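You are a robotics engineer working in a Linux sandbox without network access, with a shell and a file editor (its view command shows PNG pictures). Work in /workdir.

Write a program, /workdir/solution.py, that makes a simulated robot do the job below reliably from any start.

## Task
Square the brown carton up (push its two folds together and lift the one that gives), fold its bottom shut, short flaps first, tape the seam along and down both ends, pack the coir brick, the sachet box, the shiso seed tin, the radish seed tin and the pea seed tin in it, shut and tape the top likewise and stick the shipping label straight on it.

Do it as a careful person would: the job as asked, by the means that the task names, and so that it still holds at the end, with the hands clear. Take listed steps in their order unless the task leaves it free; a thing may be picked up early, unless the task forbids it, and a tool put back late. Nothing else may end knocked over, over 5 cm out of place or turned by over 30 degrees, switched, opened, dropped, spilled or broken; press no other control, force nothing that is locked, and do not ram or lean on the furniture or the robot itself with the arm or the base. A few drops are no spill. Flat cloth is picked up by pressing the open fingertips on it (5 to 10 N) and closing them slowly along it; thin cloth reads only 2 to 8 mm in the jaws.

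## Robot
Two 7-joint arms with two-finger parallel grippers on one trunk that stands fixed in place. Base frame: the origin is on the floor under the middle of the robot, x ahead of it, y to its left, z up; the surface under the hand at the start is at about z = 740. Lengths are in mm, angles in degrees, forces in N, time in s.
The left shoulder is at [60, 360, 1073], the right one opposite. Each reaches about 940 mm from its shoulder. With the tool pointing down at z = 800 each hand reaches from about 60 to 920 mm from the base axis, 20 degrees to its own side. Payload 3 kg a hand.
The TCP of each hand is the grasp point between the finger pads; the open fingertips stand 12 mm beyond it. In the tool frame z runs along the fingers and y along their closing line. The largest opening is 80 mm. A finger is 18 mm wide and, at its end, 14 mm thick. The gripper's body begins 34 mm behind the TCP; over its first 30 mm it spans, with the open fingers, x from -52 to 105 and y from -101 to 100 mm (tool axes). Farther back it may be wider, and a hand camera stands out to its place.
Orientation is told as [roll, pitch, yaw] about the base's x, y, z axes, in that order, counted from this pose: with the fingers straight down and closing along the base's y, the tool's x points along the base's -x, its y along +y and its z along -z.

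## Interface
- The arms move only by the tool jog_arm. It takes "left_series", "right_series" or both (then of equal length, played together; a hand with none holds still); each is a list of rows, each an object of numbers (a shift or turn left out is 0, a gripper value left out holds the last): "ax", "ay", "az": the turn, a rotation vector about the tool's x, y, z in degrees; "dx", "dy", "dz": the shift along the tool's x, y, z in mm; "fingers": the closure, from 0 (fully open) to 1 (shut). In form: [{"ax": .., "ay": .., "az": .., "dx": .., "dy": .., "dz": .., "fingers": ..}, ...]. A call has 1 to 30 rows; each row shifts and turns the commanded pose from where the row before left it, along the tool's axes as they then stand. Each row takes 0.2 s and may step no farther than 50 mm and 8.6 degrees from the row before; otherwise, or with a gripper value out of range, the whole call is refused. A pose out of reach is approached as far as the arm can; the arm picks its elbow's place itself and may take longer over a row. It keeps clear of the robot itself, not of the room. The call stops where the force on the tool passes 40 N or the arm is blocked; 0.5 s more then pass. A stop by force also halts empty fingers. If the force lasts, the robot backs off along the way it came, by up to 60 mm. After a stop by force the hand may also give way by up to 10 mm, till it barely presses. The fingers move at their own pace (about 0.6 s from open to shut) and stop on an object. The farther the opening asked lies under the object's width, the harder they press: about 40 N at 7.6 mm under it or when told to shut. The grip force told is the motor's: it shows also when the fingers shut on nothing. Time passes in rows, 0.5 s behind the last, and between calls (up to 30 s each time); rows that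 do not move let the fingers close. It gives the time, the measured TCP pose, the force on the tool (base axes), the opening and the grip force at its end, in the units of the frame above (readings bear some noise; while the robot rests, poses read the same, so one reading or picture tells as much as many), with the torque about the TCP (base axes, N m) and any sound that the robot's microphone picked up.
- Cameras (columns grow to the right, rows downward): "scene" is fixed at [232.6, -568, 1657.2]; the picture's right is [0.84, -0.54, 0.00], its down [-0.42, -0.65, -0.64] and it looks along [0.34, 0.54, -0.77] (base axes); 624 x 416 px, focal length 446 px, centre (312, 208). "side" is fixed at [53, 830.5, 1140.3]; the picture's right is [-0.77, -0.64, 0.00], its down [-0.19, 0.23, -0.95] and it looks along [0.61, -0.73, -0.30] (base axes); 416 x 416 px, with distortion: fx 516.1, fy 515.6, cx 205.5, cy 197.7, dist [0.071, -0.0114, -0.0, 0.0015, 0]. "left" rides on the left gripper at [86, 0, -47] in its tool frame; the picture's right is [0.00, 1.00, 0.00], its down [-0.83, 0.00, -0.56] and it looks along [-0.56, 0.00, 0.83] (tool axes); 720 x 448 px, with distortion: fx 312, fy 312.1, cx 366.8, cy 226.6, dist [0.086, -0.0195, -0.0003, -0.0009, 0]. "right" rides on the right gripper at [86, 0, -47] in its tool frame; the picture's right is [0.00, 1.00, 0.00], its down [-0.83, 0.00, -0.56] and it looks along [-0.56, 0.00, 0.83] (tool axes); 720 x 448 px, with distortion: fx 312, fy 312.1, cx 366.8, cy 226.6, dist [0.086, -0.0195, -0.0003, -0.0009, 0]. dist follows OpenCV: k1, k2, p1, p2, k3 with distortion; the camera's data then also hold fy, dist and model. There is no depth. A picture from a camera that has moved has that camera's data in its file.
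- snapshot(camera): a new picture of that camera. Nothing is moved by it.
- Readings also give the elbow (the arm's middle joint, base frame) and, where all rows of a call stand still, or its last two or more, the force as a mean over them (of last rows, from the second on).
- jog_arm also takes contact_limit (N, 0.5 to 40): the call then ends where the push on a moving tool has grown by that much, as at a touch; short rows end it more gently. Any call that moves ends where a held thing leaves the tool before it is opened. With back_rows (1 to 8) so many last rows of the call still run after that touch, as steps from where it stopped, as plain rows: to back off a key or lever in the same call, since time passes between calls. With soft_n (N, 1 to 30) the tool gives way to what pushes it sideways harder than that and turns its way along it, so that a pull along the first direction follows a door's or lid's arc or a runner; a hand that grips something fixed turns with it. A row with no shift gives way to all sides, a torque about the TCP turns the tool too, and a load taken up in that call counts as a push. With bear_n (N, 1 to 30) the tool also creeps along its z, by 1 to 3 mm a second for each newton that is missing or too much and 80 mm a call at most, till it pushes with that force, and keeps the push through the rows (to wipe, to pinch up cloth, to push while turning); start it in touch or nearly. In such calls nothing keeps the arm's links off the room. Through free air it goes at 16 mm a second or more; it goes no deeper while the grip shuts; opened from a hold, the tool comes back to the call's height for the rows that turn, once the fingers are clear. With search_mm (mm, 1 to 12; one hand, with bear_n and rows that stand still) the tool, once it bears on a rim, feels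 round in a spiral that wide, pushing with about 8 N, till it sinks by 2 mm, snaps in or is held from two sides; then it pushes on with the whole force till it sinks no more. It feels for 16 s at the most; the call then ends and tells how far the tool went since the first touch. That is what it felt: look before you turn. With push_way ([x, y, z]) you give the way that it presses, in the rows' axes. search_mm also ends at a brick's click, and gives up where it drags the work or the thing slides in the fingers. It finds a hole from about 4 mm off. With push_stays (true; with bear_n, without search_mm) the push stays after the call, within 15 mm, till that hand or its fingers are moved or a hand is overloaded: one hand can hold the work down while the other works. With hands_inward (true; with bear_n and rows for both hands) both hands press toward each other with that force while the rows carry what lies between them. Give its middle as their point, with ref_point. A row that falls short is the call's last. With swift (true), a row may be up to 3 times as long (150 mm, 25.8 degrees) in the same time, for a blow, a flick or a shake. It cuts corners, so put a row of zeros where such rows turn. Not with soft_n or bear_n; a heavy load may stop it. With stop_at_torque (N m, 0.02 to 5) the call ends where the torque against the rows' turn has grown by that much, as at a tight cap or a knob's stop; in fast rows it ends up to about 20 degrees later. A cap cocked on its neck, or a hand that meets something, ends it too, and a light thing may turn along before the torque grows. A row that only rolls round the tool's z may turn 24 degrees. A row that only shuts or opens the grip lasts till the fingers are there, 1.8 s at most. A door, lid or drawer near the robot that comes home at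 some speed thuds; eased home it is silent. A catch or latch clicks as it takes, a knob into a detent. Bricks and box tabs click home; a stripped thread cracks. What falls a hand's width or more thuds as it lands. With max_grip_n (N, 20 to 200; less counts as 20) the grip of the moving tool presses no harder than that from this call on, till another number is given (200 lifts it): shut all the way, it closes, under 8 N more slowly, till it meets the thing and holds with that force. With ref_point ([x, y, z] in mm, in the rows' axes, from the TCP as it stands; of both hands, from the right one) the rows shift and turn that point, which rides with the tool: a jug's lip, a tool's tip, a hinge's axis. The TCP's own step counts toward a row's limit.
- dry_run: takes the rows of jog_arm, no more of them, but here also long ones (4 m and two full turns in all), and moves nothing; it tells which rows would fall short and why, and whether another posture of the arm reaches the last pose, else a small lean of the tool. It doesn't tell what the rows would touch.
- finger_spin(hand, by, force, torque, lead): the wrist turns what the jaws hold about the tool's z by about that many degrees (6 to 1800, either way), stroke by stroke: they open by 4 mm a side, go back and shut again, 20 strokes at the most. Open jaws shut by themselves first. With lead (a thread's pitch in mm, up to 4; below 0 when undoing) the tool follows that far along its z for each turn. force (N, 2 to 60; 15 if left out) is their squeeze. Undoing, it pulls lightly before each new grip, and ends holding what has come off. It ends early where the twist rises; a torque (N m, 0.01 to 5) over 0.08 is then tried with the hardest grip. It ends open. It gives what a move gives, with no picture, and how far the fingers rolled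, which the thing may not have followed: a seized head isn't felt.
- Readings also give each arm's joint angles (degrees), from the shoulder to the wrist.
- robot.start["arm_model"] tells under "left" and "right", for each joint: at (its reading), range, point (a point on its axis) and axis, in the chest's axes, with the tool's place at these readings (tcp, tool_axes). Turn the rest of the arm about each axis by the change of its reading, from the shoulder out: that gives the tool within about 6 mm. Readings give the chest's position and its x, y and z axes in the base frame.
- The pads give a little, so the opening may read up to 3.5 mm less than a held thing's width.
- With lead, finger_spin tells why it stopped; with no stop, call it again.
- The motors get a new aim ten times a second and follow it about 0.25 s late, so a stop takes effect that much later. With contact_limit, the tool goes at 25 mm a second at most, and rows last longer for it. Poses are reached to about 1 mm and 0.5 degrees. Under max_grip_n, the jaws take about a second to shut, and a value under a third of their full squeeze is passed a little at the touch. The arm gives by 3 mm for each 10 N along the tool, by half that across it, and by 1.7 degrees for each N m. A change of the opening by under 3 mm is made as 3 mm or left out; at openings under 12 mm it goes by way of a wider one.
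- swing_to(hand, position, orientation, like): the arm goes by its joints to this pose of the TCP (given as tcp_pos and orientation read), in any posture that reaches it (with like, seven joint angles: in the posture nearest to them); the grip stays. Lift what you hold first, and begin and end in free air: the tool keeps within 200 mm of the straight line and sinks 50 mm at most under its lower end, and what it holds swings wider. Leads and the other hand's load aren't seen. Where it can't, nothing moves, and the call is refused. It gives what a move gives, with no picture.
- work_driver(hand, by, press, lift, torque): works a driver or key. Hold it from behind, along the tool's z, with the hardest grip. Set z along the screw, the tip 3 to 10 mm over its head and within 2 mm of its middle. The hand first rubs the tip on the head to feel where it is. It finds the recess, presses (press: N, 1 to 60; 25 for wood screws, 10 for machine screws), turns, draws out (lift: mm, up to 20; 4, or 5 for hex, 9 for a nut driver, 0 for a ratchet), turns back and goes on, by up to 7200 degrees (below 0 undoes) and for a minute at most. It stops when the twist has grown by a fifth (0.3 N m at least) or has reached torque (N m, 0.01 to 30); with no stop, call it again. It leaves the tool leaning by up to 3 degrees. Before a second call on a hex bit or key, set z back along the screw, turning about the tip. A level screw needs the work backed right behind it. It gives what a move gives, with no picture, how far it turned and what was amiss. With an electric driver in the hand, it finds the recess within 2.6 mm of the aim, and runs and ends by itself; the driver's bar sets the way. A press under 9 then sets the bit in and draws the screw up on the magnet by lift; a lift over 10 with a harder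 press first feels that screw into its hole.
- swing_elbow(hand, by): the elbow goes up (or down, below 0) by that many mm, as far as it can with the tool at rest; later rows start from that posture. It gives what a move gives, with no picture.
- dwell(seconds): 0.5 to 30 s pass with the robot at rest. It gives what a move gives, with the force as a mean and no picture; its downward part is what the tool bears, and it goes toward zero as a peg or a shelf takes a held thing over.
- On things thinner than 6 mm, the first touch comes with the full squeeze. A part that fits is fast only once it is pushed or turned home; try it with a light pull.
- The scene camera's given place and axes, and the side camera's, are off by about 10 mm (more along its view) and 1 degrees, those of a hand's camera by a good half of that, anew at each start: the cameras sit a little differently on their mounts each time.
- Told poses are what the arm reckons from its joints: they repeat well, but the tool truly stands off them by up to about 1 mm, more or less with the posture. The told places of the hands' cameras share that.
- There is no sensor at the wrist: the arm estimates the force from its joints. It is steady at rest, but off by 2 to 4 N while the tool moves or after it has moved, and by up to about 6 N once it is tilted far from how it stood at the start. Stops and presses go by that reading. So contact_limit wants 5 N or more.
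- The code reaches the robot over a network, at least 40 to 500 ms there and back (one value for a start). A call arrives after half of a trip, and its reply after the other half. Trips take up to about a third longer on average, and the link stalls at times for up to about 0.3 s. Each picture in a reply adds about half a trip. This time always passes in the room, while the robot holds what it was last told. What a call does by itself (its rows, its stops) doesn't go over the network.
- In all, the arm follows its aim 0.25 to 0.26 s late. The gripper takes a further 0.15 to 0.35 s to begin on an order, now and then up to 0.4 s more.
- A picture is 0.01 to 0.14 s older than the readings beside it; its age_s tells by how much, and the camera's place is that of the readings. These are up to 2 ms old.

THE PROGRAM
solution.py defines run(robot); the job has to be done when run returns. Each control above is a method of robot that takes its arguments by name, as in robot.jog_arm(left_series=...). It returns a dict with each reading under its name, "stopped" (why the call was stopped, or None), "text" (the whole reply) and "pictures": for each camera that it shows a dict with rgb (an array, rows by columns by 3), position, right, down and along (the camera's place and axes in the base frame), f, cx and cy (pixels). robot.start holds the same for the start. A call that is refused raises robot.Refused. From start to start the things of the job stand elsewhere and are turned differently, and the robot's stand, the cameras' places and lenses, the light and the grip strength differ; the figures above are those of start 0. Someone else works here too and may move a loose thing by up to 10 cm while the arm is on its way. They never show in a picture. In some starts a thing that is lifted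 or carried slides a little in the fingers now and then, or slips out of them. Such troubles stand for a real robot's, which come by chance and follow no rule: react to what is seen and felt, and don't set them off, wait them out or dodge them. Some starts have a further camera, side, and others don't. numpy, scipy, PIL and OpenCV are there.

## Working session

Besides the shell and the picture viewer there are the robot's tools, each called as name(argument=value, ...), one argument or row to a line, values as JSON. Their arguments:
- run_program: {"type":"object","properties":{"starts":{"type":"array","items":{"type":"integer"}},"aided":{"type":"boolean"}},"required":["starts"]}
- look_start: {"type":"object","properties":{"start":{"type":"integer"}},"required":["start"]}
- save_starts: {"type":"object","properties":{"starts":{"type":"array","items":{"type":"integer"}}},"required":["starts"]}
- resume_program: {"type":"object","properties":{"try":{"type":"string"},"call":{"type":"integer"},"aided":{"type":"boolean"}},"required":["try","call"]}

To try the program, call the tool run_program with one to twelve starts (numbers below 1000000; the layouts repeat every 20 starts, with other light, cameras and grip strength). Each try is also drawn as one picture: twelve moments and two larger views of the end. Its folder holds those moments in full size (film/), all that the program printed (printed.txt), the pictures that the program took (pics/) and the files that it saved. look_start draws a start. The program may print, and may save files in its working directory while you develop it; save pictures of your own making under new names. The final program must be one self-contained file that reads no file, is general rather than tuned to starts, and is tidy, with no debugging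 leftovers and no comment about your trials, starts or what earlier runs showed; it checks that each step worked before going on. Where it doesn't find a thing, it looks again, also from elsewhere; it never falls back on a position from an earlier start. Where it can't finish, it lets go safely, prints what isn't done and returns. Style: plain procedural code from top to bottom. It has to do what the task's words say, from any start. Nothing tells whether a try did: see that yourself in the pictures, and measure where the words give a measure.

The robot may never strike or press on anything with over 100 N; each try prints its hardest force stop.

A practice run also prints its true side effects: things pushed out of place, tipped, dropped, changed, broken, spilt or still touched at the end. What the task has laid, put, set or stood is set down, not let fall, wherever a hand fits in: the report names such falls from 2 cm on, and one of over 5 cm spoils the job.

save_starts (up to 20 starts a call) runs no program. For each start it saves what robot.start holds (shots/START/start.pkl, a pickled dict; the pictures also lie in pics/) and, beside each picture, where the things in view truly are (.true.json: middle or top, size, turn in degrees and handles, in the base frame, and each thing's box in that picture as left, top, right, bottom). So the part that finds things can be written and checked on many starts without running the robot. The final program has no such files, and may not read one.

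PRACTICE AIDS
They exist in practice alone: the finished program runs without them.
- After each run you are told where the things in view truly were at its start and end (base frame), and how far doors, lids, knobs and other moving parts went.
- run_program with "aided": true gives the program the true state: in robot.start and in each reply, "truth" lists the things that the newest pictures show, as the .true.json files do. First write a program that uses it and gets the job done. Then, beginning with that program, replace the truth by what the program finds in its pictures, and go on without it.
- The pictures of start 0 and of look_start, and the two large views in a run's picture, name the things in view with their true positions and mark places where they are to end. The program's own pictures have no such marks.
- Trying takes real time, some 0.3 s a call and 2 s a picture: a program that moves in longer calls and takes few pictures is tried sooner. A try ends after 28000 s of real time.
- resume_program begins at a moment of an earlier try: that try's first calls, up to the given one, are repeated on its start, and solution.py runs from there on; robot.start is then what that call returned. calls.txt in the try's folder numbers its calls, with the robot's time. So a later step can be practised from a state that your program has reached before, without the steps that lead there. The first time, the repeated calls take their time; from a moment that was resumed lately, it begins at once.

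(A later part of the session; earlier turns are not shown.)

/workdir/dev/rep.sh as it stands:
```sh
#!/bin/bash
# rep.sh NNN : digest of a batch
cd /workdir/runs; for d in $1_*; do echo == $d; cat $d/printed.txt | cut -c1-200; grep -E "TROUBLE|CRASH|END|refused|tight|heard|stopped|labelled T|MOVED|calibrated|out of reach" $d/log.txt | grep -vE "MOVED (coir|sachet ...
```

run_program(
  starts=[706,708,709,711,712,714,715,716,717,719],
  aided=true,
)

```text
start 706: the program ran to its end; ended at 1509 s after 946 calls; force stops 0; side effects: none; picture: runs/142_start706/film.png
truly, at the start (base frame, mm): brown carton middle [610.0, 135.0, 742.0], turned -86.0 degrees; coir brick middle [587.0, 495.0, 763.0], turned 10.0 degrees; brown carton inside top [566.0, 132.0, 818.0], turned -86.0 degrees; sachet box middle [604.0, 356.0, 761.0], turned 3.0 degrees; shiso seed tin middle [700.0, 345.0, 766.0], turned -1.0 degrees; radish seed tin middle [689.0, 437.0, 766.0], turned 9.0 degrees; pea seed tin middle [678.0, 528.0, 766.0], turned 19.0 degrees; shipping label middle [648.0, -407.0, 815.0], turned -95.0 degrees; brown carton back bottom flap middle [531.0, -20.0, 751.0], turned to 0.0 degrees (shut 90.0, open 0.0); brown carton back wall middle [619.0, -15.0, 751.0], turned to 178.0 degrees (shut 90.0, open 0.0); brown carton right bottom flap middle [537.0, -55.0, 744.0], turned to -0.0 degrees (shut 90.0, open 0.0); brown carton right wall middle [622.0, -50.0, 744.0], turned to 2.0 degrees (shut 90.0, open 0.0); brown carton back top flap middle [708.0, -9.0, 751.0], turned to 0.0 degrees (shut 90.0, open 0.0); brown carton right top flap middle [706.0, -44.0, 744.0], turned to -0.0 degrees (shut 90.0, open 0.0); brown carton front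 bottom flap middle [522.0, 129.0, 742.0], turned to 0.0 degrees (shut 90.0, open 0.0); red tape gun middle [630.0, -236.0, 769.0], turned 8.0 degrees
truly, at the end (base frame, mm): brown carton middle [514.0, 112.0, 792.0], turned 28.0 degrees; coir brick middle [560.0, 77.0, 763.0], turned -152.0 degrees; brown carton inside top [549.0, 45.0, 748.0], turned 28.0 degrees; sachet box middle [508.0, 59.0, 761.0], turned -152.0 degrees; shiso seed tin middle [554.0, -8.0, 766.0], turned -163.0 degrees; radish seed tin middle [529.0, 81.0, 798.0], turned -98.0 degrees; pea seed tin middle [556.0, 33.0, 803.0], turned -87.0 degrees; shipping label middle [568.0, 17.0, 845.0], turned -62.0 degrees; brown carton front top flap middle [531.0, 79.0, 843.0], turned to 90.2 degrees (shut 90.0, open 0.0); brown carton back top flap middle [569.0, 11.0, 843.0], turned to 90.2 degrees (shut 90.0, open 0.0); brown carton left top flap middle [485.0, 11.0, 839.0], turned to 89.9 degrees (shut 90.0, open 0.0); brown carton right top flap middle [615.0, 79.0, 839.0], turned to 89.9 degrees (shut 90.0, open 0.0); red tape gun middle [623.0, -224.0, 769.0], turned 2.0 degrees; brown carton back wall middle [587.0, -23.0, 792.0], turned to 90.6 degrees (shut 90.0, open 0.0); brown carton left wall middle [451.0, -7.0, 792.0], turned to 89.4 degrees (shut 90.0, open 0.0); brown carton right wall middle [649.0, 97.0, 792.0], turned to 89.4 degrees (shut 90.0, open 0.0)
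truly, parts that move: brown carton back bottom flap turns from 90 (shut) to 0 (open) degrees: 0 at the start, -88.7 to 90.3 on the way, 90 at the end; brown carton back wall turns from 90 (shut) to 0 (open) degrees: 178 at the start, 45 to 178 on the way, 90.6 at the end; brown carton right bottom flap turns from 90 (shut) to 0 (open) degrees: -0 at the start, -0 to 149.6 on the way, 89.7 at the end; brown carton right wall turns from 90 (shut) to 0 (open) degrees: 2 at the start, 2 to 135 on the way, 89.4 at the end; brown carton back top flap turns from 90 (shut) to 0 (open) degrees: 0 at the start, -117.3 to 90.3 on the way, 90.2 at the end; brown carton right top flap turns from 90 (shut) to 0 (open) degrees: -0 at the start, -125.5 to 152.1 on the way, 89.9 at the end; brown carton front bottom flap turns from 90 (shut) to 0 (open) degrees: 0 at the start, -88.5 to 90.3 on the way, 90 at the end; brown carton left bottom flap turns from 90 (shut) to 0 (open) degrees: 0 at the start, 0 to 146.2 on the way, 89.7 at the end
The carton is packed, taped and labelled.

start 708: the program ran to its end; ended at 1505 s after 956 calls; force stops 0; side effects: none; picture: runs/142_start708/film.png
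truly, at the start (base frame, mm): brown carton middle [560.0, 5.0, 742.0], turned -90.0 degrees; coir brick middle [627.0, 354.0, 763.0], turned -87.0 degrees; brown carton inside top [515.0, 5.0, 818.0], turned -90.0 degrees; sachet box middle [487.0, 356.0, 761.0], turned -95.0 degrees; shiso seed tin middle [465.0, 262.0, 766.0], turned -98.0 degrees; radish seed tin middle [557.0, 261.0, 766.0], turned -88.0 degrees; pea seed tin middle [649.0, 260.0, 766.0], turned -78.0 degrees; shipping label middle [622.0, -500.0, 815.0], turned -90.0 degrees; brown carton back top flap middle [649.0, -145.0, 751.0], turned to 0.0 degrees (shut 90.0, open 0.0); picking board middle [557.0, 309.0, 743.0], turned -91.0 degrees; brown carton back wall middle [560.0, -145.0, 751.0], turned to 178.0 degrees (shut 90.0, open 0.0); brown carton right wall middle [560.0, -180.0, 744.0], turned to 2.0 degrees (shut 90.0, open 0.0); brown carton front top flap middle [649.0, 5.0, 742.0], turned to 0.0 degrees (shut 90.0, open 0.0); brown carton left top flap middle [645.0, 40.0, 748.0], turned to 0.0 degrees (shut 90.0, open 0.0); brown carton back bottom flap middle [471.0, -145.0, 751.0], turned to 0.0 degrees (shut 90.0, open 0.0); carton leaflet middle [885.0, -290.0, 873.0], turned -90.0 degrees
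truly, at the end (base frame, mm): brown carton middle [521.0, 9.0, 792.0], turned 29.0 degrees; coir brick middle [570.0, -26.0, 763.0], turned -150.0 degrees; brown carton inside top [558.0, -59.0, 748.0], turned 29.0 degrees; sachet box middle [516.0, -46.0, 762.0], turned -150.0 degrees; shiso seed tin middle [562.0, -111.0, 766.0], turned 97.0 degrees; radish seed tin middle [538.0, -22.0, 798.0], turned 169.0 degrees; pea seed tin middle [567.0, -70.0, 803.0], turned -177.0 degrees; shipping label middle [578.0, -87.0, 845.0], turned -61.0 degrees; brown carton front top flap middle [539.0, -25.0, 843.0], turned to 90.2 degrees (shut 90.0, open 0.0); brown carton back top flap middle [579.0, -91.0, 843.0], turned to 90.2 degrees (shut 90.0, open 0.0); brown carton left top flap middle [494.0, -93.0, 839.0], turned to 89.9 degrees (shut 90.0, open 0.0); brown carton right top flap middle [624.0, -23.0, 839.0], turned to 89.9 degrees (shut 90.0, open 0.0); red tape gun middle [592.0, -334.0, 769.0], turned 0.0 degrees; brown carton back wall middle [598.0, -125.0, 792.0], turned to 91.4 degrees (shut 90.0, open 0.0); brown carton left wall middle [461.0, -112.0, 792.0], turned to 88.6 degrees (shut 90.0, open 0.0); brown carton right wall middle [658.0, -4.0, 792.0], turned to 88.6 degrees (shut 90.0, open 0.0)
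truly, parts that move: brown carton back top flap turns from 90 (shut) to 0 (open) degrees: 0 at the start, -115.2 to 90.3 on the way, 90.2 at the end; brown carton back wall turns from 90 (shut) to 0 (open) degrees: 178 at the start, 45 to 178 on the way, 91.4 at the end; brown carton right wall turns from 90 (shut) to 0 (open) degrees: 2 at the start, 2 to 135 on the way, 88.6 at the end; brown carton front top flap turns from 90 (shut) to 0 (open) degrees: 0 at the start, -119 to 90.3 on the way, 90.2 at the end; brown carton left top flap turns from 90 (shut) to 0 (open) degrees: 0 at the start, -126.8 to 150.8 on the way, 89.9 at the end; brown carton back bottom flap turns from 90 (shut) to 0 (open) degrees: 0 at the start, -89.2 to 90.3 on the way, 90 at the end; brown carton right bottom flap turns from 90 (shut) to 0 (open) degrees: -0 at the start, -0 to 149 on the way, 89.7 at the end; brown carton right top flap turns from 90 (shut) to 0 (open) degrees: -0 at the start, -125.1 to 151.8 on the way, 89.9 at the end
The carton is packed, taped and labelled.

start 709: the program ran to its end; ended at 1755 s after 1044 calls; force stops 0; side effects: none; picture: runs/142_start709/film.png
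truly, at the start (base frame, mm): brown carton middle [460.0, -45.0, 742.0], turned -90.0 degrees; coir brick middle [443.0, 349.0, 763.0], turned 25.0 degrees; brown carton inside top [415.0, -45.0, 818.0], turned -90.0 degrees; sachet box middle [496.0, 220.0, 761.0], turned 18.0 degrees; shiso seed tin middle [591.0, 235.0, 766.0], turned 14.0 degrees; radish seed tin middle [556.0, 320.0, 766.0], turned 24.0 degrees; pea seed tin middle [521.0, 406.0, 766.0], turned 34.0 degrees; shipping label middle [522.0, -550.0, 815.0], turned -90.0 degrees; brown carton back top flap middle [549.0, -195.0, 751.0], turned to 0.0 degrees (shut 90.0, open 0.0); brown carton back wall middle [460.0, -195.0, 751.0], turned to 178.0 degrees (shut 90.0, open 0.0); brown carton front top flap middle [549.0, -45.0, 742.0], turned to 0.0 degrees (shut 90.0, open 0.0); brown carton left top flap middle [545.0, -10.0, 748.0], turned to 0.0 degrees (shut 90.0, open 0.0); brown carton left wall middle [460.0, -10.0, 748.0], turned to 2.0 degrees (shut 90.0, open 0.0); brown carton right wall middle [460.0, -230.0, 744.0], turned to 2.0 degrees (shut 90.0, open 0.0); brown carton back bottom flap middle [371.0, -195.0, 751.0], turned to 0.0 degrees (shut 90.0, open 0.0); picking board middle [512.0, 302.0, 743.0], turned 22.0 degrees
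truly, at the end (base frame, mm): brown carton middle [502.0, -43.0, 792.0], turned 28.0 degrees; coir brick middle [552.0, -77.0, 763.0], turned 28.0 degrees; brown carton inside top [538.0, -111.0, 748.0], turned 28.0 degrees; sachet box middle [497.0, -98.0, 761.0], turned -151.0 degrees; shiso seed tin middle [543.0, -163.0, 766.0], turned -146.0 degrees; radish seed tin middle [520.0, -73.0, 798.0], turned -91.0 degrees; pea seed tin middle [547.0, -121.0, 803.0], turned -69.0 degrees; shipping label middle [558.0, -137.0, 845.0], turned -62.0 degrees; brown carton front top flap middle [520.0, -77.0, 843.0], turned to 90.2 degrees (shut 90.0, open 0.0); brown carton back top flap middle [559.0, -144.0, 843.0], turned to 90.2 degrees (shut 90.0, open 0.0); red tape gun middle [493.0, -381.0, 769.0], turned 2.0 degrees; brown carton left top flap middle [474.0, -144.0, 839.0], turned to 89.9 degrees (shut 90.0, open 0.0); brown carton right top flap middle [605.0, -77.0, 839.0], turned to 89.9 degrees (shut 90.0, open 0.0); brown carton back wall middle [577.0, -178.0, 792.0], turned to 91.5 degrees (shut 90.0, open 0.0); brown carton left wall middle [441.0, -163.0, 792.0], turned to 88.5 degrees (shut 90.0, open 0.0); brown carton right wall middle [639.0, -58.0, 792.0], turned to 88.5 degrees (shut 90.0, open 0.0)
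truly, parts that move: brown carton back top flap turns from 90 (shut) to 0 (open) degrees: 0 at the start, -115.6 to 90.3 on the way, 90.2 at the end; brown carton back wall turns from 90 (shut) to 0 (open) degrees: 178 at the start, 45 to 178 on the way, 91.5 at the end; brown carton front top flap turns from 90 (shut) to 0 (open) degrees: 0 at the start, -119.1 to 90.3 on the way, 90.2 at the end; brown carton left top flap turns from 90 (shut) to 0 (open) degrees: 0 at the start, -125.6 to 150.8 on the way, 89.9 at the end; brown carton left wall turns from 90 (shut) to 0 (open) degrees: 2 at the start, 2 to 135 on the way, 88.5 at the end; brown carton right wall turns from 90 (shut) to 0 (open) degrees: 2 at the start, 2 to 135 on the way, 88.5 at the end; brown carton back bottom flap turns from 90 (shut) to 0 (open) degrees: 0 at the start, -89 to 90.3 on the way, 90 at the end; brown carton right bottom flap turns from 90 (shut) to 0 (open) degrees: -0 at the start, -0 to 150.9 on the way, 89.7 at the end
The carton is packed, taped and labelled.

start 711: the program ran to its end; ended at 1599 s after 941 calls; force stops 0; side effects: none; picture: runs/142_start711/film.png
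truly, at the start (base frame, mm): brown carton middle [582.0, 53.0, 742.0], turned -95.0 degrees; coir brick middle [579.0, 254.0, 763.0], turned 98.0 degrees; brown carton inside top [538.0, 57.0, 818.0], turned -95.0 degrees; sachet box middle [719.0, 265.0, 761.0], turned 91.0 degrees; shiso seed tin middle [733.0, 361.0, 766.0], turned 87.0 degrees; radish seed tin middle [641.0, 353.0, 766.0], turned 97.0 degrees; pea seed tin middle [550.0, 346.0, 766.0], turned 107.0 degrees; shipping label middle [660.0, -506.0, 815.0], turned -94.0 degrees; brown carton back wall middle [570.0, -97.0, 751.0], turned to 178.0 degrees (shut 90.0, open 0.0); brown carton right wall middle [567.0, -132.0, 744.0], turned to 2.0 degrees (shut 90.0, open 0.0); brown carton back top flap middle [658.0, -104.0, 751.0], turned to 0.0 degrees (shut 90.0, open 0.0); brown carton back bottom flap middle [481.0, -89.0, 751.0], turned to 0.0 degrees (shut 90.0, open 0.0); brown carton right top flap middle [651.0, -139.0, 744.0], turned to -0.0 degrees (shut 90.0, open 0.0); brown carton right bottom flap middle [482.0, -124.0, 744.0], turned to -0.0 degrees (shut 90.0, open 0.0); brown carton front top flap middle [671.0, 45.0, 742.0], turned to 0.0 degrees (shut 90.0, open 0.0); red tape gun middle [607.0, -323.0, 769.0], turned 13.0 degrees
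truly, at the end (base frame, mm): brown carton middle [521.0, 16.0, 792.0], turned 28.0 degrees; coir brick middle [570.0, -17.0, 763.0], turned 30.0 degrees; brown carton inside top [557.0, -51.0, 748.0], turned 28.0 degrees; sachet box middle [519.0, -37.0, 761.0], turned 30.0 degrees; shiso seed tin middle [564.0, -102.0, 766.0], turned -74.0 degrees; radish seed tin middle [538.0, -15.0, 798.0], turned -10.0 degrees; pea seed tin middle [568.0, -63.0, 803.0], turned 4.0 degrees; shipping label middle [577.0, -78.0, 845.0], turned -61.0 degrees; brown carton back top flap middle [579.0, -84.0, 843.0], turned to 90.2 degrees (shut 90.0, open 0.0); brown carton front top flap middle [539.0, -17.0, 843.0], turned to 90.2 degrees (shut 90.0, open 0.0); brown carton left top flap middle [494.0, -84.0, 839.0], turned to 89.9 degrees (shut 90.0, open 0.0); brown carton right top flap middle [625.0, -17.0, 839.0], turned to 89.9 degrees (shut 90.0, open 0.0); red tape gun middle [603.0, -323.0, 769.0], turned 12.0 degrees; brown carton back wall middle [597.0, -117.0, 792.0], turned to 91.6 degrees (shut 90.0, open 0.0); brown carton left wall middle [461.0, -103.0, 792.0], turned to 88.4 degrees (shut 90.0, open 0.0); brown carton right wall middle [658.0, 2.0, 792.0], turned to 88.4 degrees (shut 90.0, open 0.0)
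truly, parts that move: brown carton back wall turns from 90 (shut) to 0 (open) degrees: 178 at the start, 45 to 178 on the way, 91.6 at the end; brown carton right wall turns from 90 (shut) to 0 (open) degrees: 2 at the start, 2 to 135 on the way, 88.4 at the end; brown carton back top flap turns from 90 (shut) to 0 (open) degrees: 0 at the start, -115.9 to 90.3 on the way, 90.2 at the end; brown carton back bottom flap turns from 90 (shut) to 0 (open) degrees: 0 at the start, -88.5 to 90.3 on the way, 90 at the end; brown carton right top flap turns from 90 (shut) to 0 (open) degrees: -0 at the start, -127 to 152.4 on the way, 89.9 at the end; brown carton right bottom flap turns from 90 (shut) to 0 (open) degrees: -0 at the start, -0 to 148.2 on the way, 89.7 at the end; brown carton front top flap turns from 90 (shut) to 0 (open) degrees: 0 at the start, -117.1 to 90.3 on the way, 90.2 at the end; brown carton left bottom flap turns from 90 (shut) to 0 (open) degrees: 0 at the start, 0 to 149.5 on the way, 89.7 at the end
The carton is packed, taped and labelled.

start 712: the program ran to its end; ended at 1749 s after 952 calls; force stops 0; side effects: none; picture: runs/142_start712/film.png
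truly, at the start (base frame, mm): coir brick middle [643.0, 393.0, 763.0], turned -36.0 degrees; brown carton inside top [493.0, -31.0, 818.0], turned -80.0 degrees; sachet box middle [555.0, 283.0, 761.0], turned -43.0 degrees; shiso seed tin middle [615.0, 207.0, 766.0], turned -47.0 degrees; radish seed tin middle [672.0, 279.0, 766.0], turned -37.0 degrees; pea seed tin middle [730.0, 351.0, 766.0], turned -27.0 degrees; shipping label middle [622.0, -550.0, 815.0], turned -90.0 degrees; brown carton back wall middle [563.0, -171.0, 751.0], turned to 178.0 degrees (shut 90.0, open 0.0); brown carton right wall middle [569.0, -206.0, 744.0], turned to 2.0 degrees (shut 90.0, open 0.0); brown carton back top flap middle [650.0, -156.0, 751.0], turned to 0.0 degrees (shut 90.0, open 0.0); brown carton right top flap middle [652.0, -191.0, 744.0], turned to -0.0 degrees (shut 90.0, open 0.0); brown carton back bottom flap middle [475.0, -186.0, 751.0], turned to 0.0 degrees (shut 90.0, open 0.0); brown carton right bottom flap middle [485.0, -220.0, 744.0], turned to -0.0 degrees (shut 90.0, open 0.0); red tape gun middle [591.0, -386.0, 769.0], turned 9.0 degrees; brown carton front top flap middle [624.0, -8.0, 742.0], turned to 0.0 degrees (shut 90.0, open 0.0); brown carton left wall middle [531.0, 11.0, 748.0], turned to 2.0 degrees (shut 90.0, open 0.0)
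truly, at the end (base frame, mm): brown carton middle [519.0, -35.0, 792.0], turned 29.0 degrees; coir brick middle [569.0, -68.0, 763.0], turned -150.0 degrees; brown carton inside top [557.0, -102.0, 748.0], turned 29.0 degrees; sachet box middle [515.0, -89.0, 762.0], turned -149.0 degrees; shiso seed tin middle [563.0, -152.0, 766.0], turned 154.0 degrees; radish seed tin middle [536.0, -64.0, 798.0], turned -141.0 degrees; pea seed tin middle [564.0, -111.0, 803.0], turned -132.0 degrees; shipping label middle [579.0, -129.0, 845.0], turned -61.0 degrees; brown carton back top flap middle [579.0, -134.0, 843.0], turned to 90.2 degrees (shut 90.0, open 0.0); brown carton front top flap middle [538.0, -69.0, 843.0], turned to 90.2 degrees (shut 90.0, open 0.0); brown carton left top flap middle [494.0, -137.0, 839.0], turned to 89.9 degrees (shut 90.0, open 0.0); red tape gun middle [583.0, -382.0, 769.0], turned 4.0 degrees; brown carton right top flap middle [623.0, -66.0, 839.0], turned to 89.9 degrees (shut 90.0, open 0.0); brown carton back wall middle [598.0, -168.0, 792.0], turned to 91.5 degrees (shut 90.0, open 0.0); brown carton left wall middle [461.0, -156.0, 792.0], turned to 88.5 degrees (shut 90.0, open 0.0); brown carton right wall middle [656.0, -47.0, 792.0], turned to 88.5 degrees (shut 90.0, open 0.0)
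truly, parts that move: brown carton back wall turns from 90 (shut) to 0 (open) degrees: 178 at the start, 45 to 178 on the way, 91.5 at the end; brown carton right wall turns from 90 (shut) to 0 (open) degrees: 2 at the start, 2 to 135 on the way, 88.5 at the end; brown carton back top flap turns from 90 (shut) to 0 (open) degrees: 0 at the start, -113.4 to 90.3 on the way, 90.2 at the end; brown carton right top flap turns from 90 (shut) to 0 (open) degrees: -0 at the start, -125.2 to 152.3 on the way, 89.9 at the end; brown carton back bottom flap turns from 90 (shut) to 0 (open) degrees: 0 at the start, -88.8 to 90.3 on the way, 90 at the end; brown carton right bottom flap turns from 90 (shut) to 0 (open) degrees: -0 at the start, -0 to 151.6 on the way, 89.7 at the end; brown carton front top flap turns from 90 (shut) to 0 (open) degrees: 0 at the start, -119.9 to 90.3 on the way, 90.2 at the end; brown carton left wall turns from 90 (shut) to 0 (open) degrees: 2 at the start, 2 to 135 on the way, 88.5 at the end
The carton is packed, taped and labelled.

start 714: the program ran to its end; ended at 2327 s after 1270 calls; force stops 0; side effects: none; picture: runs/142_start714/film.png
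truly, at the start (base frame, mm): brown carton middle [580.0, 84.0, 742.0], turned -65.0 degrees; coir brick middle [551.0, 439.0, 763.0], turned 32.0 degrees; brown carton inside top [539.0, 65.0, 818.0], turned -65.0 degrees; sachet box middle [619.0, 317.0, 761.0], turned 25.0 degrees; shiso seed tin middle [712.0, 344.0, 766.0], turned 21.0 degrees; radish seed tin middle [667.0, 425.0, 766.0], turned 31.0 degrees; pea seed tin middle [622.0, 505.0, 766.0], turned 41.0 degrees; shipping label middle [672.0, -456.0, 815.0], turned -99.0 degrees; brown carton back bottom flap middle [561.0, -90.0, 751.0], turned to 0.0 degrees (shut 90.0, open 0.0); brown carton front bottom flap middle [499.0, 47.0, 742.0], turned to 0.0 degrees (shut 90.0, open 0.0); brown carton right bottom flap middle [580.0, -120.0, 744.0], turned to -0.0 degrees (shut 90.0, open 0.0); brown carton left bottom flap middle [488.0, 80.0, 748.0], turned to 0.0 degrees (shut 90.0, open 0.0); brown carton back wall middle [642.0, -53.0, 751.0], turned to 178.0 degrees (shut 90.0, open 0.0); brown carton left wall middle [565.0, 116.0, 748.0], turned to 2.0 degrees (shut 90.0, open 0.0); brown carton back top flap middle [723.0, -16.0, 751.0], turned to 0.0 degrees (shut 90.0, open 0.0); red tape gun middle [598.0, -289.0, 769.0], turned 10.0 degrees
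truly, at the end (base frame, mm): brown carton middle [539.0, 53.0, 792.0], turned 28.0 degrees; coir brick middle [588.0, 18.0, 763.0], turned 28.0 degrees; brown carton inside top [575.0, -15.0, 748.0], turned 28.0 degrees; sachet box middle [535.0, 0.0, 761.0], turned 29.0 degrees; shiso seed tin middle [581.0, -67.0, 766.0], turned -139.0 degrees; radish seed tin middle [556.0, 25.0, 798.0], turned -70.0 degrees; pea seed tin middle [583.0, -24.0, 803.0], turned -63.0 degrees; shipping label middle [593.0, -43.0, 845.0], turned -61.0 degrees; brown carton front top flap middle [557.0, 19.0, 843.0], turned to 90.2 degrees (shut 90.0, open 0.0); brown carton back top flap middle [596.0, -48.0, 843.0], turned to 90.2 degrees (shut 90.0, open 0.0); brown carton left top flap middle [511.0, -49.0, 839.0], turned to 89.9 degrees (shut 90.0, open 0.0); red tape gun middle [596.0, -289.0, 769.0], turned 11.0 degrees; brown carton right top flap middle [641.0, 20.0, 839.0], turned to 89.9 degrees (shut 90.0, open 0.0); brown carton back wall middle [614.0, -81.0, 792.0], turned to 90.9 degrees (shut 90.0, open 0.0); brown carton left wall middle [478.0, -68.0, 792.0], turned to 89.1 degrees (shut 90.0, open 0.0); brown carton right wall middle [675.0, 39.0, 792.0], turned to 89.1 degrees (shut 90.0, open 0.0)
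truly, parts that move: brown carton back bottom flap turns from 90 (shut) to 0 (open) degrees: 0 at the start, -88.6 to 90.3 on the way, 90 at the end; brown carton front bottom flap turns from 90 (shut) to 0 (open) degrees: 0 at the start, -89.3 to 90.3 on the way, 90 at the end; brown carton right bottom flap turns from 90 (shut) to 0 (open) degrees: -0 at the start, -0 to 149.9 on the way, 89.7 at the end; brown carton left bottom flap turns from 90 (shut) to 0 (open) degrees: 0 at the start, 0 to 146.2 on the way, 89.7 at the end; brown carton back wall turns from 90 (shut) to 0 (open) degrees: 178 at the start, 45 to 178 on the way, 90.9 at the end; brown carton left wall turns from 90 (shut) to 0 (open) degrees: 2 at the start, 2 to 135 on the way, 89.1 at the end; brown carton back top flap turns from 90 (shut) to 0 (open) degrees: 0 at the start, -115.5 to 90.3 on the way, 90.2 at the end; brown carton left top flap turns from 90 (shut) to 0 (open) degrees: 0 at the start, -128 to 150.7 on the way, 89.9 at the end
The carton is packed, taped and labelled.

start 715: the program ran to its end; ended at 1810 s after 966 calls; force stops 0; side effects: none; picture: runs/142_start715/film.png
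truly, at the start (base frame, mm): brown carton middle [503.0, 77.0, 742.0], turned -94.0 degrees; coir brick middle [673.0, 337.0, 763.0], turned -168.0 degrees; brown carton inside top [459.0, 80.0, 818.0], turned -94.0 degrees; sachet box middle [650.0, 476.0, 761.0], turned -175.0 degrees; shiso seed tin middle [554.0, 482.0, 766.0], turned -179.0 degrees; radish seed tin middle [569.0, 392.0, 766.0], turned -169.0 degrees; pea seed tin middle [583.0, 301.0, 766.0], turned -159.0 degrees; shipping label middle [621.0, -471.0, 815.0], turned -79.0 degrees; brown carton back top flap middle [581.0, -79.0, 751.0], turned to 0.0 degrees (shut 90.0, open 0.0); brown carton back wall middle [493.0, -72.0, 751.0], turned to 178.0 degrees (shut 90.0, open 0.0); brown carton front top flap middle [592.0, 71.0, 742.0], turned to 0.0 degrees (shut 90.0, open 0.0); brown carton left top flap middle [591.0, 106.0, 748.0], turned to 0.0 degrees (shut 90.0, open 0.0); brown carton left wall middle [506.0, 112.0, 748.0], turned to 2.0 degrees (shut 90.0, open 0.0); brown carton back bottom flap middle [404.0, -66.0, 751.0], turned to 0.0 degrees (shut 90.0, open 0.0); red tape gun middle [550.0, -280.0, 769.0], turned 13.0 degrees; brown carton right bottom flap middle [406.0, -101.0, 744.0], turned to -0.0 degrees (shut 90.0, open 0.0)
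truly, at the end (base frame, mm): brown carton middle [511.0, 60.0, 792.0], turned 29.0 degrees; coir brick middle [562.0, 28.0, 763.0], turned 31.0 degrees; brown carton inside top [549.0, -7.0, 748.0], turned 29.0 degrees; sachet box middle [509.0, 7.0, 761.0], turned 32.0 degrees; shiso seed tin middle [555.0, -59.0, 766.0], turned 20.0 degrees; radish seed tin middle [528.0, 29.0, 798.0], turned 88.0 degrees; pea seed tin middle [557.0, -18.0, 803.0], turned 98.0 degrees; shipping label middle [571.0, -33.0, 845.0], turned -60.0 degrees; brown carton front top flap middle [530.0, 27.0, 843.0], turned to 90.2 degrees (shut 90.0, open 0.0); brown carton back top flap middle [573.0, -37.0, 843.0], turned to 90.1 degrees (shut 90.0, open 0.0); brown carton left top flap middle [487.0, -40.0, 839.0], turned to 89.9 degrees (shut 90.0, open 0.0); red tape gun middle [547.0, -279.0, 769.0], turned 11.0 degrees; brown carton right top flap middle [616.0, 30.0, 839.0], turned to 89.9 degrees (shut 90.0, open 0.0); brown carton back wall middle [592.0, -71.0, 792.0], turned to 92.3 degrees (shut 90.0, open 0.0); brown carton left wall middle [454.0, -60.0, 792.0], turned to 87.7 degrees (shut 90.0, open 0.0); brown carton right wall middle [649.0, 50.0, 792.0], turned to 87.7 degrees (shut 90.0, open 0.0)
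truly, parts that move: brown carton back top flap turns from 90 (shut) to 0 (open) degrees: 0 at the start, -115.7 to 90.3 on the way, 90.1 at the end; brown carton back wall turns from 90 (shut) to 0 (open) degrees: 178 at the start, 45 to 178 on the way, 92.3 at the end; brown carton front top flap turns from 90 (shut) to 0 (open) degrees: 0 at the start, -117.9 to 90.3 on the way, 90.2 at the end; brown carton left top flap turns from 90 (shut) to 0 (open) degrees: 0 at the start, -126 to 153.8 on the way, 89.9 at the end; brown carton left wall turns from 90 (shut) to 0 (open) degrees: 2 at the start, 2 to 135 on the way, 87.7 at the end; brown carton back bottom flap turns from 90 (shut) to 0 (open) degrees: 0 at the start, -89.9 to 90.3 on the way, 90 at the end; brown carton right bottom flap turns from 90 (shut) to 0 (open) degrees: -0 at the start, -0 to 150.5 on the way, 89.7 at the end; brown carton left bottom flap turns from 90 (shut) to 0 (open) degrees: 0 at the start, 0 to 150.9 on the way, 89.7 at the end
The carton is packed, taped and labelled.

start 716: the program ran to its end; ended at 1777 s after 950 calls; force stops 0; side effects: none; picture: runs/142_start716/film.png
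truly, at the start (base frame, mm): brown carton middle [560.0, 105.0, 742.0], turned -90.0 degrees; coir brick middle [514.0, 429.0, 763.0], turned 44.0 degrees; brown carton inside top [515.0, 105.0, 818.0], turned -90.0 degrees; sachet box middle [606.0, 323.0, 761.0], turned 37.0 degrees; shiso seed tin middle [691.0, 368.0, 766.0], turned 33.0 degrees; radish seed tin middle [631.0, 437.0, 766.0], turned 43.0 degrees; pea seed tin middle [571.0, 507.0, 766.0], turned 53.0 degrees; shipping label middle [622.0, -400.0, 815.0], turned -90.0 degrees; brown carton back top flap middle [649.0, -45.0, 751.0], turned to 0.0 degrees (shut 90.0, open 0.0); brown carton back wall middle [560.0, -45.0, 751.0], turned to 178.0 degrees (shut 90.0, open 0.0); brown carton right top flap middle [645.0, -80.0, 744.0], turned to -0.0 degrees (shut 90.0, open 0.0); brown carton right wall middle [560.0, -80.0, 744.0], turned to 2.0 degrees (shut 90.0, open 0.0); picking board middle [595.0, 406.0, 743.0], turned 41.0 degrees; brown carton back bottom flap middle [471.0, -45.0, 751.0], turned to 0.0 degrees (shut 90.0, open 0.0); brown carton right bottom flap middle [475.0, -80.0, 744.0], turned to -0.0 degrees (shut 90.0, open 0.0); brown carton front top flap middle [649.0, 105.0, 742.0], turned to 0.0 degrees (shut 90.0, open 0.0)
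truly, at the end (base frame, mm): brown carton middle [514.0, 105.0, 792.0], turned 28.0 degrees; coir brick middle [562.0, 71.0, 763.0], turned 29.0 degrees; brown carton inside top [550.0, 37.0, 748.0], turned 28.0 degrees; sachet box middle [509.0, 52.0, 761.0], turned 29.0 degrees; shiso seed tin middle [556.0, -14.0, 766.0], turned -127.0 degrees; radish seed tin middle [530.0, 75.0, 798.0], turned -63.0 degrees; pea seed tin middle [558.0, 27.0, 803.0], turned -50.0 degrees; shipping label middle [570.0, 8.0, 845.0], turned -61.0 degrees; brown carton front top flap middle [532.0, 71.0, 843.0], turned to 90.2 degrees (shut 90.0, open 0.0); brown carton back top flap middle [571.0, 5.0, 843.0], turned to 90.2 degrees (shut 90.0, open 0.0); brown carton left top flap middle [486.0, 4.0, 839.0], turned to 89.9 degrees (shut 90.0, open 0.0); brown carton right top flap middle [617.0, 72.0, 839.0], turned to 89.9 degrees (shut 90.0, open 0.0); red tape gun middle [593.0, -238.0, 769.0], turned 1.0 degrees; brown carton back wall middle [589.0, -29.0, 792.0], turned to 91.1 degrees (shut 90.0, open 0.0); brown carton left wall middle [453.0, -15.0, 792.0], turned to 88.9 degrees (shut 90.0, open 0.0); brown carton right wall middle [650.0, 91.0, 792.0], turned to 88.9 degrees (shut 90.0, open 0.0)
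truly, parts that move: brown carton back top flap turns from 90 (shut) to 0 (open) degrees: 0 at the start, -116.2 to 90.3 on the way, 90.2 at the end; brown carton back wall turns from 90 (shut) to 0 (open) degrees: 178 at the start, 45 to 178 on the way, 91.1 at the end; brown carton right top flap turns from 90 (shut) to 0 (open) degrees: -0 at the start, -127.3 to 154 on the way, 89.9 at the end; brown carton right wall turns from 90 (shut) to 0 (open) degrees: 2 at the start, 2 to 135 on the way, 88.9 at the end; brown carton back bottom flap turns from 90 (shut) to 0 (open) degrees: 0 at the start, -88.5 to 90.3 on the way, 90 at the end; brown carton right bottom flap turns from 90 (shut) to 0 (open) degrees: -0 at the start, -0 to 149.6 on the way, 89.7 at the end; brown carton front top flap turns from 90 (shut) to 0 (open) degrees: 0 at the start, -119.1 to 90.3 on the way, 90.2 at the end; brown carton left bottom flap turns from 90 (shut) to 0 (open) degrees: 0 at the start, 0 to 146.9 on the way, 89.7 at the end
The carton is packed, taped and labelled.

start 717: the program ran to its end; ended at 1599 s after 1021 calls; force stops 0; side effects: none; picture: runs/142_start717/film.png
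truly, at the start (base frame, mm): brown carton middle [409.0, 48.0, 742.0], turned -70.0 degrees; coir brick middle [524.0, 294.0, 763.0], turned -167.0 degrees; brown carton inside top [367.0, 33.0, 818.0], turned -70.0 degrees; sachet box middle [499.0, 431.0, 761.0], turned -174.0 degrees; shiso seed tin middle [402.0, 436.0, 766.0], turned -178.0 degrees; radish seed tin middle [419.0, 345.0, 766.0], turned -168.0 degrees; pea seed tin middle [436.0, 255.0, 766.0], turned -158.0 degrees; shipping label middle [550.0, -454.0, 815.0], turned -94.0 degrees; picking board middle [466.0, 354.0, 743.0], turned -170.0 degrees; carton leaflet middle [831.0, -221.0, 873.0], turned -86.0 degrees; brown carton back top flap middle [544.0, -61.0, 751.0], turned to 0.0 degrees (shut 90.0, open 0.0); brown carton back wall middle [461.0, -92.0, 751.0], turned to 178.0 degrees (shut 90.0, open 0.0); white t-shirt middle [826.0, 180.0, 782.0], its own corners (two of the hem, then the upper outer ends) [[703.0, 178.0, 744.0], [841.0, 200.0, 741.0], [734.0, 54.0, 742.0], [753.0, 242.0, 741.0]], the middle of its top edge [955.0, 150.0, 744.0], 13% lying open; brown carton front top flap middle [492.0, 79.0, 742.0], turned to 0.0 degrees (shut 90.0, open 0.0); brown carton right wall middle [473.0, -125.0, 744.0], turned to 2.0 degrees (shut 90.0, open 0.0); brown carton left top flap middle [476.0, 111.0, 748.0], turned to 0.0 degrees (shut 90.0, open 0.0)
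truly, at the end (base frame, mm): brown carton middle [512.0, 52.0, 792.0], turned 29.0 degrees; coir brick middle [560.0, 18.0, 763.0], turned 31.0 degrees; brown carton inside top [549.0, -16.0, 748.0], turned 29.0 degrees; sachet box middle [510.0, -1.0, 761.0], turned 31.0 degrees; shiso seed tin middle [554.0, -68.0, 766.0], turned 20.0 degrees; radish seed tin middle [528.0, 22.0, 798.0], turned 90.0 degrees; pea seed tin middle [557.0, -27.0, 803.0], turned 99.0 degrees; shipping label middle [572.0, -44.0, 845.0], turned -61.0 degrees; brown carton front top flap middle [531.0, 18.0, 843.0], turned to 90.2 degrees (shut 90.0, open 0.0); brown carton back top flap middle [573.0, -47.0, 843.0], turned to 90.2 degrees (shut 90.0, open 0.0); red tape gun middle [489.0, -287.0, 769.0], turned 6.0 degrees; brown carton left top flap middle [486.0, -49.0, 839.0], turned to 89.9 degrees (shut 90.0, open 0.0); brown carton right top flap middle [617.0, 20.0, 839.0], turned to 89.9 degrees (shut 90.0, open 0.0); brown carton back wall middle [591.0, -80.0, 792.0], turned to 92.2 degrees (shut 90.0, open 0.0); brown carton left wall middle [453.0, -68.0, 792.0], turned to 87.8 degrees (shut 90.0, open 0.0); brown carton right wall middle [650.0, 39.0, 792.0], turned to 87.8 degrees (shut 90.0, open 0.0)
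truly, parts that move: brown carton back top flap turns from 90 (shut) to 0 (open) degrees: 0 at the start, -115.5 to 90.3 on the way, 90.2 at the end; brown carton back wall turns from 90 (shut) to 0 (open) degrees: 178 at the start, 45 to 178 on the way, 92.2 at the end; brown carton front top flap turns from 90 (shut) to 0 (open) degrees: 0 at the start, -118.8 to 90.3 on the way, 90.2 at the end; brown carton right wall turns from 90 (shut) to 0 (open) degrees: 2 at the start, 2 to 135 on the way, 87.8 at the end; brown carton left top flap turns from 90 (shut) to 0 (open) degrees: 0 at the start, -127.2 to 154.5 on the way, 89.9 at the end; brown carton right bottom flap turns from 90 (shut) to 0 (open) degrees: -0 at the start, -0 to 150.9 on the way, 89.7 at the end; brown carton back bottom flap turns from 90 (shut) to 0 (open) degrees: 0 at the start, -89.6 to 90.3 on the way, 90 at the end; brown carton right top flap turns from 90 (shut) to 0 (open) degrees: -0 at the start, -126.2 to 149.7 on the way, 89.9 at the end
The carton is packed, taped and labelled.

start 719: the program ran to its end; ended at 1832 s after 1017 calls; force stops 0; side effects: none; picture: runs/142_start719/film.png
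truly, at the start (base frame, mm): brown carton middle [481.0, 60.0, 742.0], turned -89.0 degrees; coir brick middle [494.0, 397.0, 763.0], turned 44.0 degrees; brown carton inside top [437.0, 60.0, 818.0], turned -89.0 degrees; sachet box middle [585.0, 291.0, 761.0], turned 37.0 degrees; shiso seed tin middle [671.0, 336.0, 766.0], turned 33.0 degrees; radish seed tin middle [611.0, 405.0, 766.0], turned 43.0 degrees; pea seed tin middle [550.0, 475.0, 766.0], turned 53.0 degrees; shipping label middle [572.0, -450.0, 815.0], turned -90.0 degrees; brown carton back top flap middle [571.0, -89.0, 751.0], turned to 0.0 degrees (shut 90.0, open 0.0); brown carton front top flap middle [570.0, 61.0, 742.0], turned to 0.0 degrees (shut 90.0, open 0.0); brown carton left top flap middle [566.0, 96.0, 748.0], turned to 0.0 degrees (shut 90.0, open 0.0); brown carton back wall middle [483.0, -89.0, 751.0], turned to 178.0 degrees (shut 90.0, open 0.0); brown carton left wall middle [481.0, 96.0, 748.0], turned to 2.0 degrees (shut 90.0, open 0.0); picking board middle [574.0, 374.0, 743.0], turned 41.0 degrees; brown carton right wall middle [483.0, -125.0, 744.0], turned to 2.0 degrees (shut 90.0, open 0.0); brown carton back bottom flap middle [394.0, -90.0, 751.0], turned to 0.0 degrees (shut 90.0, open 0.0)
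truly, at the end (base frame, mm): brown carton middle [513.0, 61.0, 792.0], turned 27.0 degrees; coir brick middle [562.0, 27.0, 763.0], turned 29.0 degrees; brown carton inside top [549.0, -8.0, 748.0], turned 27.0 degrees; sachet box middle [512.0, 9.0, 761.0], turned 29.0 degrees; shiso seed tin middle [556.0, -58.0, 766.0], turned -122.0 degrees; radish seed tin middle [528.0, 31.0, 798.0], turned -67.0 degrees; pea seed tin middle [557.0, -17.0, 803.0], turned -51.0 degrees; shipping label middle [570.0, -35.0, 845.0], turned -61.0 degrees; brown carton front top flap middle [531.0, 27.0, 843.0], turned to 90.2 degrees (shut 90.0, open 0.0); brown carton back top flap middle [572.0, -39.0, 843.0], turned to 90.2 degrees (shut 90.0, open 0.0); red tape gun middle [524.0, -281.0, 769.0], turned 10.0 degrees; brown carton left top flap middle [485.0, -39.0, 839.0], turned to 89.9 degrees (shut 90.0, open 0.0); brown carton right top flap middle [618.0, 27.0, 839.0], turned to 89.9 degrees (shut 90.0, open 0.0); brown carton back wall middle [590.0, -73.0, 792.0], turned to 92.5 degrees (shut 90.0, open 0.0); brown carton left wall middle [452.0, -58.0, 792.0], turned to 87.5 degrees (shut 90.0, open 0.0); brown carton right wall middle [651.0, 46.0, 792.0], turned to 87.5 degrees (shut 90.0, open 0.0)
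truly, parts that move: brown carton back top flap turns from 90 (shut) to 0 (open) degrees: 0 at the start, -117.5 to 90.3 on the way, 90.2 at the end; brown carton front top flap turns from 90 (shut) to 0 (open) degrees: 0 at the start, -116.3 to 90.3 on the way, 90.2 at the end; brown carton left top flap turns from 90 (shut) to 0 (open) degrees: 0 at the start, -126.4 to 149.8 on the way, 89.9 at the end; brown carton back wall turns from 90 (shut) to 0 (open) degrees: 178 at the start, 45 to 178 on the way, 92.5 at the end; brown carton left wall turns from 90 (shut) to 0 (open) degrees: 2 at the start, 2 to 135 on the way, 87.5 at the end; brown carton right wall turns from 90 (shut) to 0 (open) degrees: 2 at the start, 2 to 135 on the way, 87.5 at the end; brown carton back bottom flap turns from 90 (shut) to 0 (open) degrees: 0 at the start, -89 to 90.3 on the way, 90 at the end; brown carton right bottom flap turns from 90 (shut) to 0 (open) degrees: -0 at the start, -0 to 151.8 on the way, 89.7 at the end
The carton is packed, taped and labelled.
```

```bash
cd /workdir/dev; ./rep.sh 142 | grep -v calibrated | cut -c1-230
```

```text
== 142_start706
The carton is packed, taped and labelled.
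#946 labelled True q 1.04 {'centre': [568.0, 17.0, 845.0], 'yaw': -62.0, 'tilt': 0}
#946 END t=1509 cpu 63
== 142_start708
The carton is packed, taped and labelled.
#956 labelled True q 1.04 {'centre': [578.0, -87.0, 845.0], 'yaw': -61.0, 'tilt': 0}
#956 END t=1505 cpu 66
== 142_start709
The carton is packed, taped and labelled.
#1044 labelled True q 1.04 {'centre': [558.0, -137.0, 845.0], 'yaw': -62.0, 'tilt': 0}
#1044 END t=1754 cpu 74
== 142_start711
The carton is packed, taped and labelled.
#941 labelled True q 1.05 {'centre': [577.0, -78.0, 845.0], 'yaw': -61.0, 'tilt': 0}
#941 END t=1598 cpu 68
== 142_start712
The carton is packed, taped and labelled.
#952 labelled True q 0.88 {'centre': [579.0, -129.0, 845.0], 'yaw': -61.0, 'tilt': 0}
#952 END t=1748 cpu 62
== 142_start714
The carton is packed, taped and labelled.
 #289 ['stopped in row 9 (right hand): the held thing left the tool; the commanded pose is now the measured one']
 #289 TROUBLE stopped in row 9 (right hand): the held thing left the tool; the commanded pose is now the measured one [('tape_half', 1504), ('follow', 877), ('go', 188), ('move', 181)] L [543.   16.3 924.6] [-1.5 -0.1  1.4] R [ 58
 #397 ['heard: thud', 'stopped in row 4 (right hand): the held thing left the tool; the commanded pose is now the measured one']
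 #397 TROUBLE stopped in row 4 (right hand): the held thing left the tool; the commanded pose is now the measured one [('tape_half', 1504), ('follow', 877), ('go', 188), ('move', 181)] L [543.2  15.9 924.6] [0.8 0.4 0.8] R [ 568.4
  #495 tight right -5/6
 #757 TROUBLE the coir brick has been moved [('pack', 1724), ('take', 869), ('look_closely', 849)] L [553.6 436.  824.1] [ 0.1 -1.1  0.2] R [ 548.3 -248.1 1075. ] [3.2 2.9 0. ]
#1270 labelled True q 1.04 {'centre': [593.0, -43.0, 845.0], 'yaw': -61.0, 'tilt': 0}
#1270 END t=2326 cpu 136
== 142_start715
The carton is packed, taped and labelled.
#966 labelled True q 1.05 {'centre': [571.0, -33.0, 845.0], 'yaw': -60.0, 'tilt': 0}
#966 END t=1809 cpu 69
== 142_start716
The carton is packed, taped and labelled.
#950 labelled True q 0.88 {'centre': [570.0, 8.0, 845.0], 'yaw': -61.0, 'tilt': 0}
#950 END t=1776 cpu 67
== 142_start717
The carton is packed, taped and labelled.
 #512 TROUBLE the sachet box has been moved [('pack', 1724), ('take', 869), ('look_closely', 849)] L [498.7 432.8 824.5] [-1.  -0.1 -1.9] R [ 532.9 -245.5 1075. ] [-0.3  0.5 -0.7]
#1021 labelled True q 1.05 {'centre': [572.0, -44.0, 845.0], 'yaw': -61.0, 'tilt': 0}
#1021 END t=1598 cpu 72
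== 142_start719
The carton is packed, taped and labelled.
 #579 ['stopped in row 4 (left hand): the held thing left the tool; the commanded pose is now the measured one']
 #579 TROUBLE stopped in row 4 (left hand): the held thing left the tool; the commanded pose is now the measured one [('pack', 1725), ('follow', 877), ('go', 188), ('move', 181)] L [612.8 407.1 879.6] [-0.5  2.1 -3. ] R [ 530.6 -2
#1017 labelled True q 1.05 {'centre': [570.0, -35.0, 845.0], 'yaw': -61.0, 'tilt': 0}
#1017 END t=1832 cpu 64
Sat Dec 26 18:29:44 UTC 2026
```

```bash
cd /workdir/runs; grep -H "TROUBLE.*left the tool" */log.txt | sed -E "s/\/log.txt: *#([0-9]+) TROUBLE stopped in row ([0-9]+) \((left|right) hand\).*measured one \[\('([a-z_]+)', [0-9]+\), \('([a-z_]+)'.*\] L (\[[^]]*\]) \[[^]]*\] R (\[[^]]*\]).*/ #\1 row \2 \3 \4 \5 L\6 R\7/" | cut -c1-150; grep -H "slide \[" */log.txt | awk '{print $0}' | sed -E 's/\/log.txt: *#[0-9]+ slide//' | awk '{gsub(/[\[\]]/,""); if ($2*$2+$3*$3>16 || $4*$4>9) print}' | head -30
```

```text
095_start30/log.txt:TROUBLE stopped in row 13 (left hand): the held thing left the tool; the commanded pose is now the measured one
108_start30 #142 row 4 left pack once L[666.4 400.2 937.9] R[ 579.5 -111.2 1075. ]
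110_start207 #246 row 4 right tape_half follow L[460.2  71.  924.6] R[ 453.5 -254.7  872. ]
112_start217 #582 row 5 left pack follow L[422.7 347.4 931.4] R[ 528.7 -242.3 1075. ]
113_start212 #654 row 10 left pack follow L[600.7 108.4 950.9] R[ 521.1 -333.2 1075. ]
114_start212 #838 row 9 left pack there_and_back L[606.9 106.  950.4] R[ 519.5 -333.5 1074.2]
118_start212 #638 row 4 left pack there_and_back L[647.9 325.2 933.5] R[ 520.  -333.9 1074.3]
118_start212 #1130 row 6 left pack there_and_back L[661.6 201.  939.6] R[ 520.1 -333.8 1074.4]
118_start212 #1282 row 4 left pack there_and_back L[697.2 260.2 932.3] R[ 519.7 -334.2 1074.4]
122_start406 #354 row 7 right tape_half roll_tape L[521.5  79.  924.6] R[ 720.5 -161.8 1060.1]
122_start408 #217 row 3 right tape_half follow L[525.5 -30.9 924.6] R[ 548.5 -353.6  872.3]
122_start408 #393 row 22 right tape_half put_back L[522.5 -29.1 924.6] R[ 537.8 -374.9  815.9]
122_start411 #327 row 5 right tape_half put_back L[526.5 -21.5 924.6] R[ 751.  -298.1 1040.6]
124_start411 #359 row 5 right tape_half put_back L[526.2 -21.4 924.6] R[ 751.9 -300.5 1039.5]
134_start406 #513 row 5 left pack follow L[585.9 500.  928.3] R[ 530.  -184.6 1075. ]
134_start406 #892 row 3 right tape_half follow L[517.7  74.2 851.4] R[ 580.  -248.4  872.4]
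134_start411 #531 row 3 left pack follow L[734.5 357.  877.3] R[ 538.9 -278.7 1075. ]
134_start411 #580 row 1 left pack follow L[735.4 356.8 813.5] R[ 535.9 -275.7 1075. ]
134_start411 #744 row 4 left pack follow L[554.7 349.4 900.7] R[ 537. -275. 1075.]
134_start415 #566 row 5 left pack follow L[650.3 480.3 930. ] R[ 531.4 -238.9 1075. ]
134_start416 #517 row 3 left pack take L[607.9 318.7 800.1] R[ 530.3 -191.  1075. ]
136_start611 #571 row 8 left pack follow L[595.  164.9 945.3] R[ 536.4 -290.2 1075. ]
136_start611 #834 row 20 right tape_half put_back L[538.5 -29.  851.4] R[ 565.  -349.9  873.1]
136_start613 #350 row 4 right tape_half follow L[474.7  13.4 924.6] R[ 453.5 -314.3  871.5]
136_start614 #229 row 7 right tape_half put_back L[545.2  17.1 924.6] R[ 608.5 -340.5  999.9]
136_start614 #683 row 9 left pack follow L[610.5 290.2 944.6] R[ 556.9 -244.3 1075. ]
140_start700 #678 row 3 right tape_half follow L[517.8  18.2 851.4] R[ 531.8 -309.6  871.5]
140_start705 #636 row 6 left pack follow L[499.5 310.7 943.3] R[ 473.5 -171.9 1075. ]
140_start705 #688 row 3 left pack take L[504.6 349.7 800.5] R[ 474.9 -170.8 1075. ]
140_start705 #906 row 21 right tape_half put_back L[466.9  92.2 851.4] R[ 443.  -235.5  821.9]
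140_start713 #644 row 7 left pack follow L[547.5 139.  940.7] R[ 482.2 -252.9 1075. ]
142_start714 #289 row 9 right tape_half follow L[543.   16.3 924.6] R[ 585.3 -331.6  946.3]
142_start714 #397 row 4 right tape_half follow L[543.2  15.9 924.6] R[ 568.4 -322.   904. ]
142_start719 #579 row 4 left pack follow L[612.8 407.1 879.6] R[ 530.6 -237.  1075. ]
```

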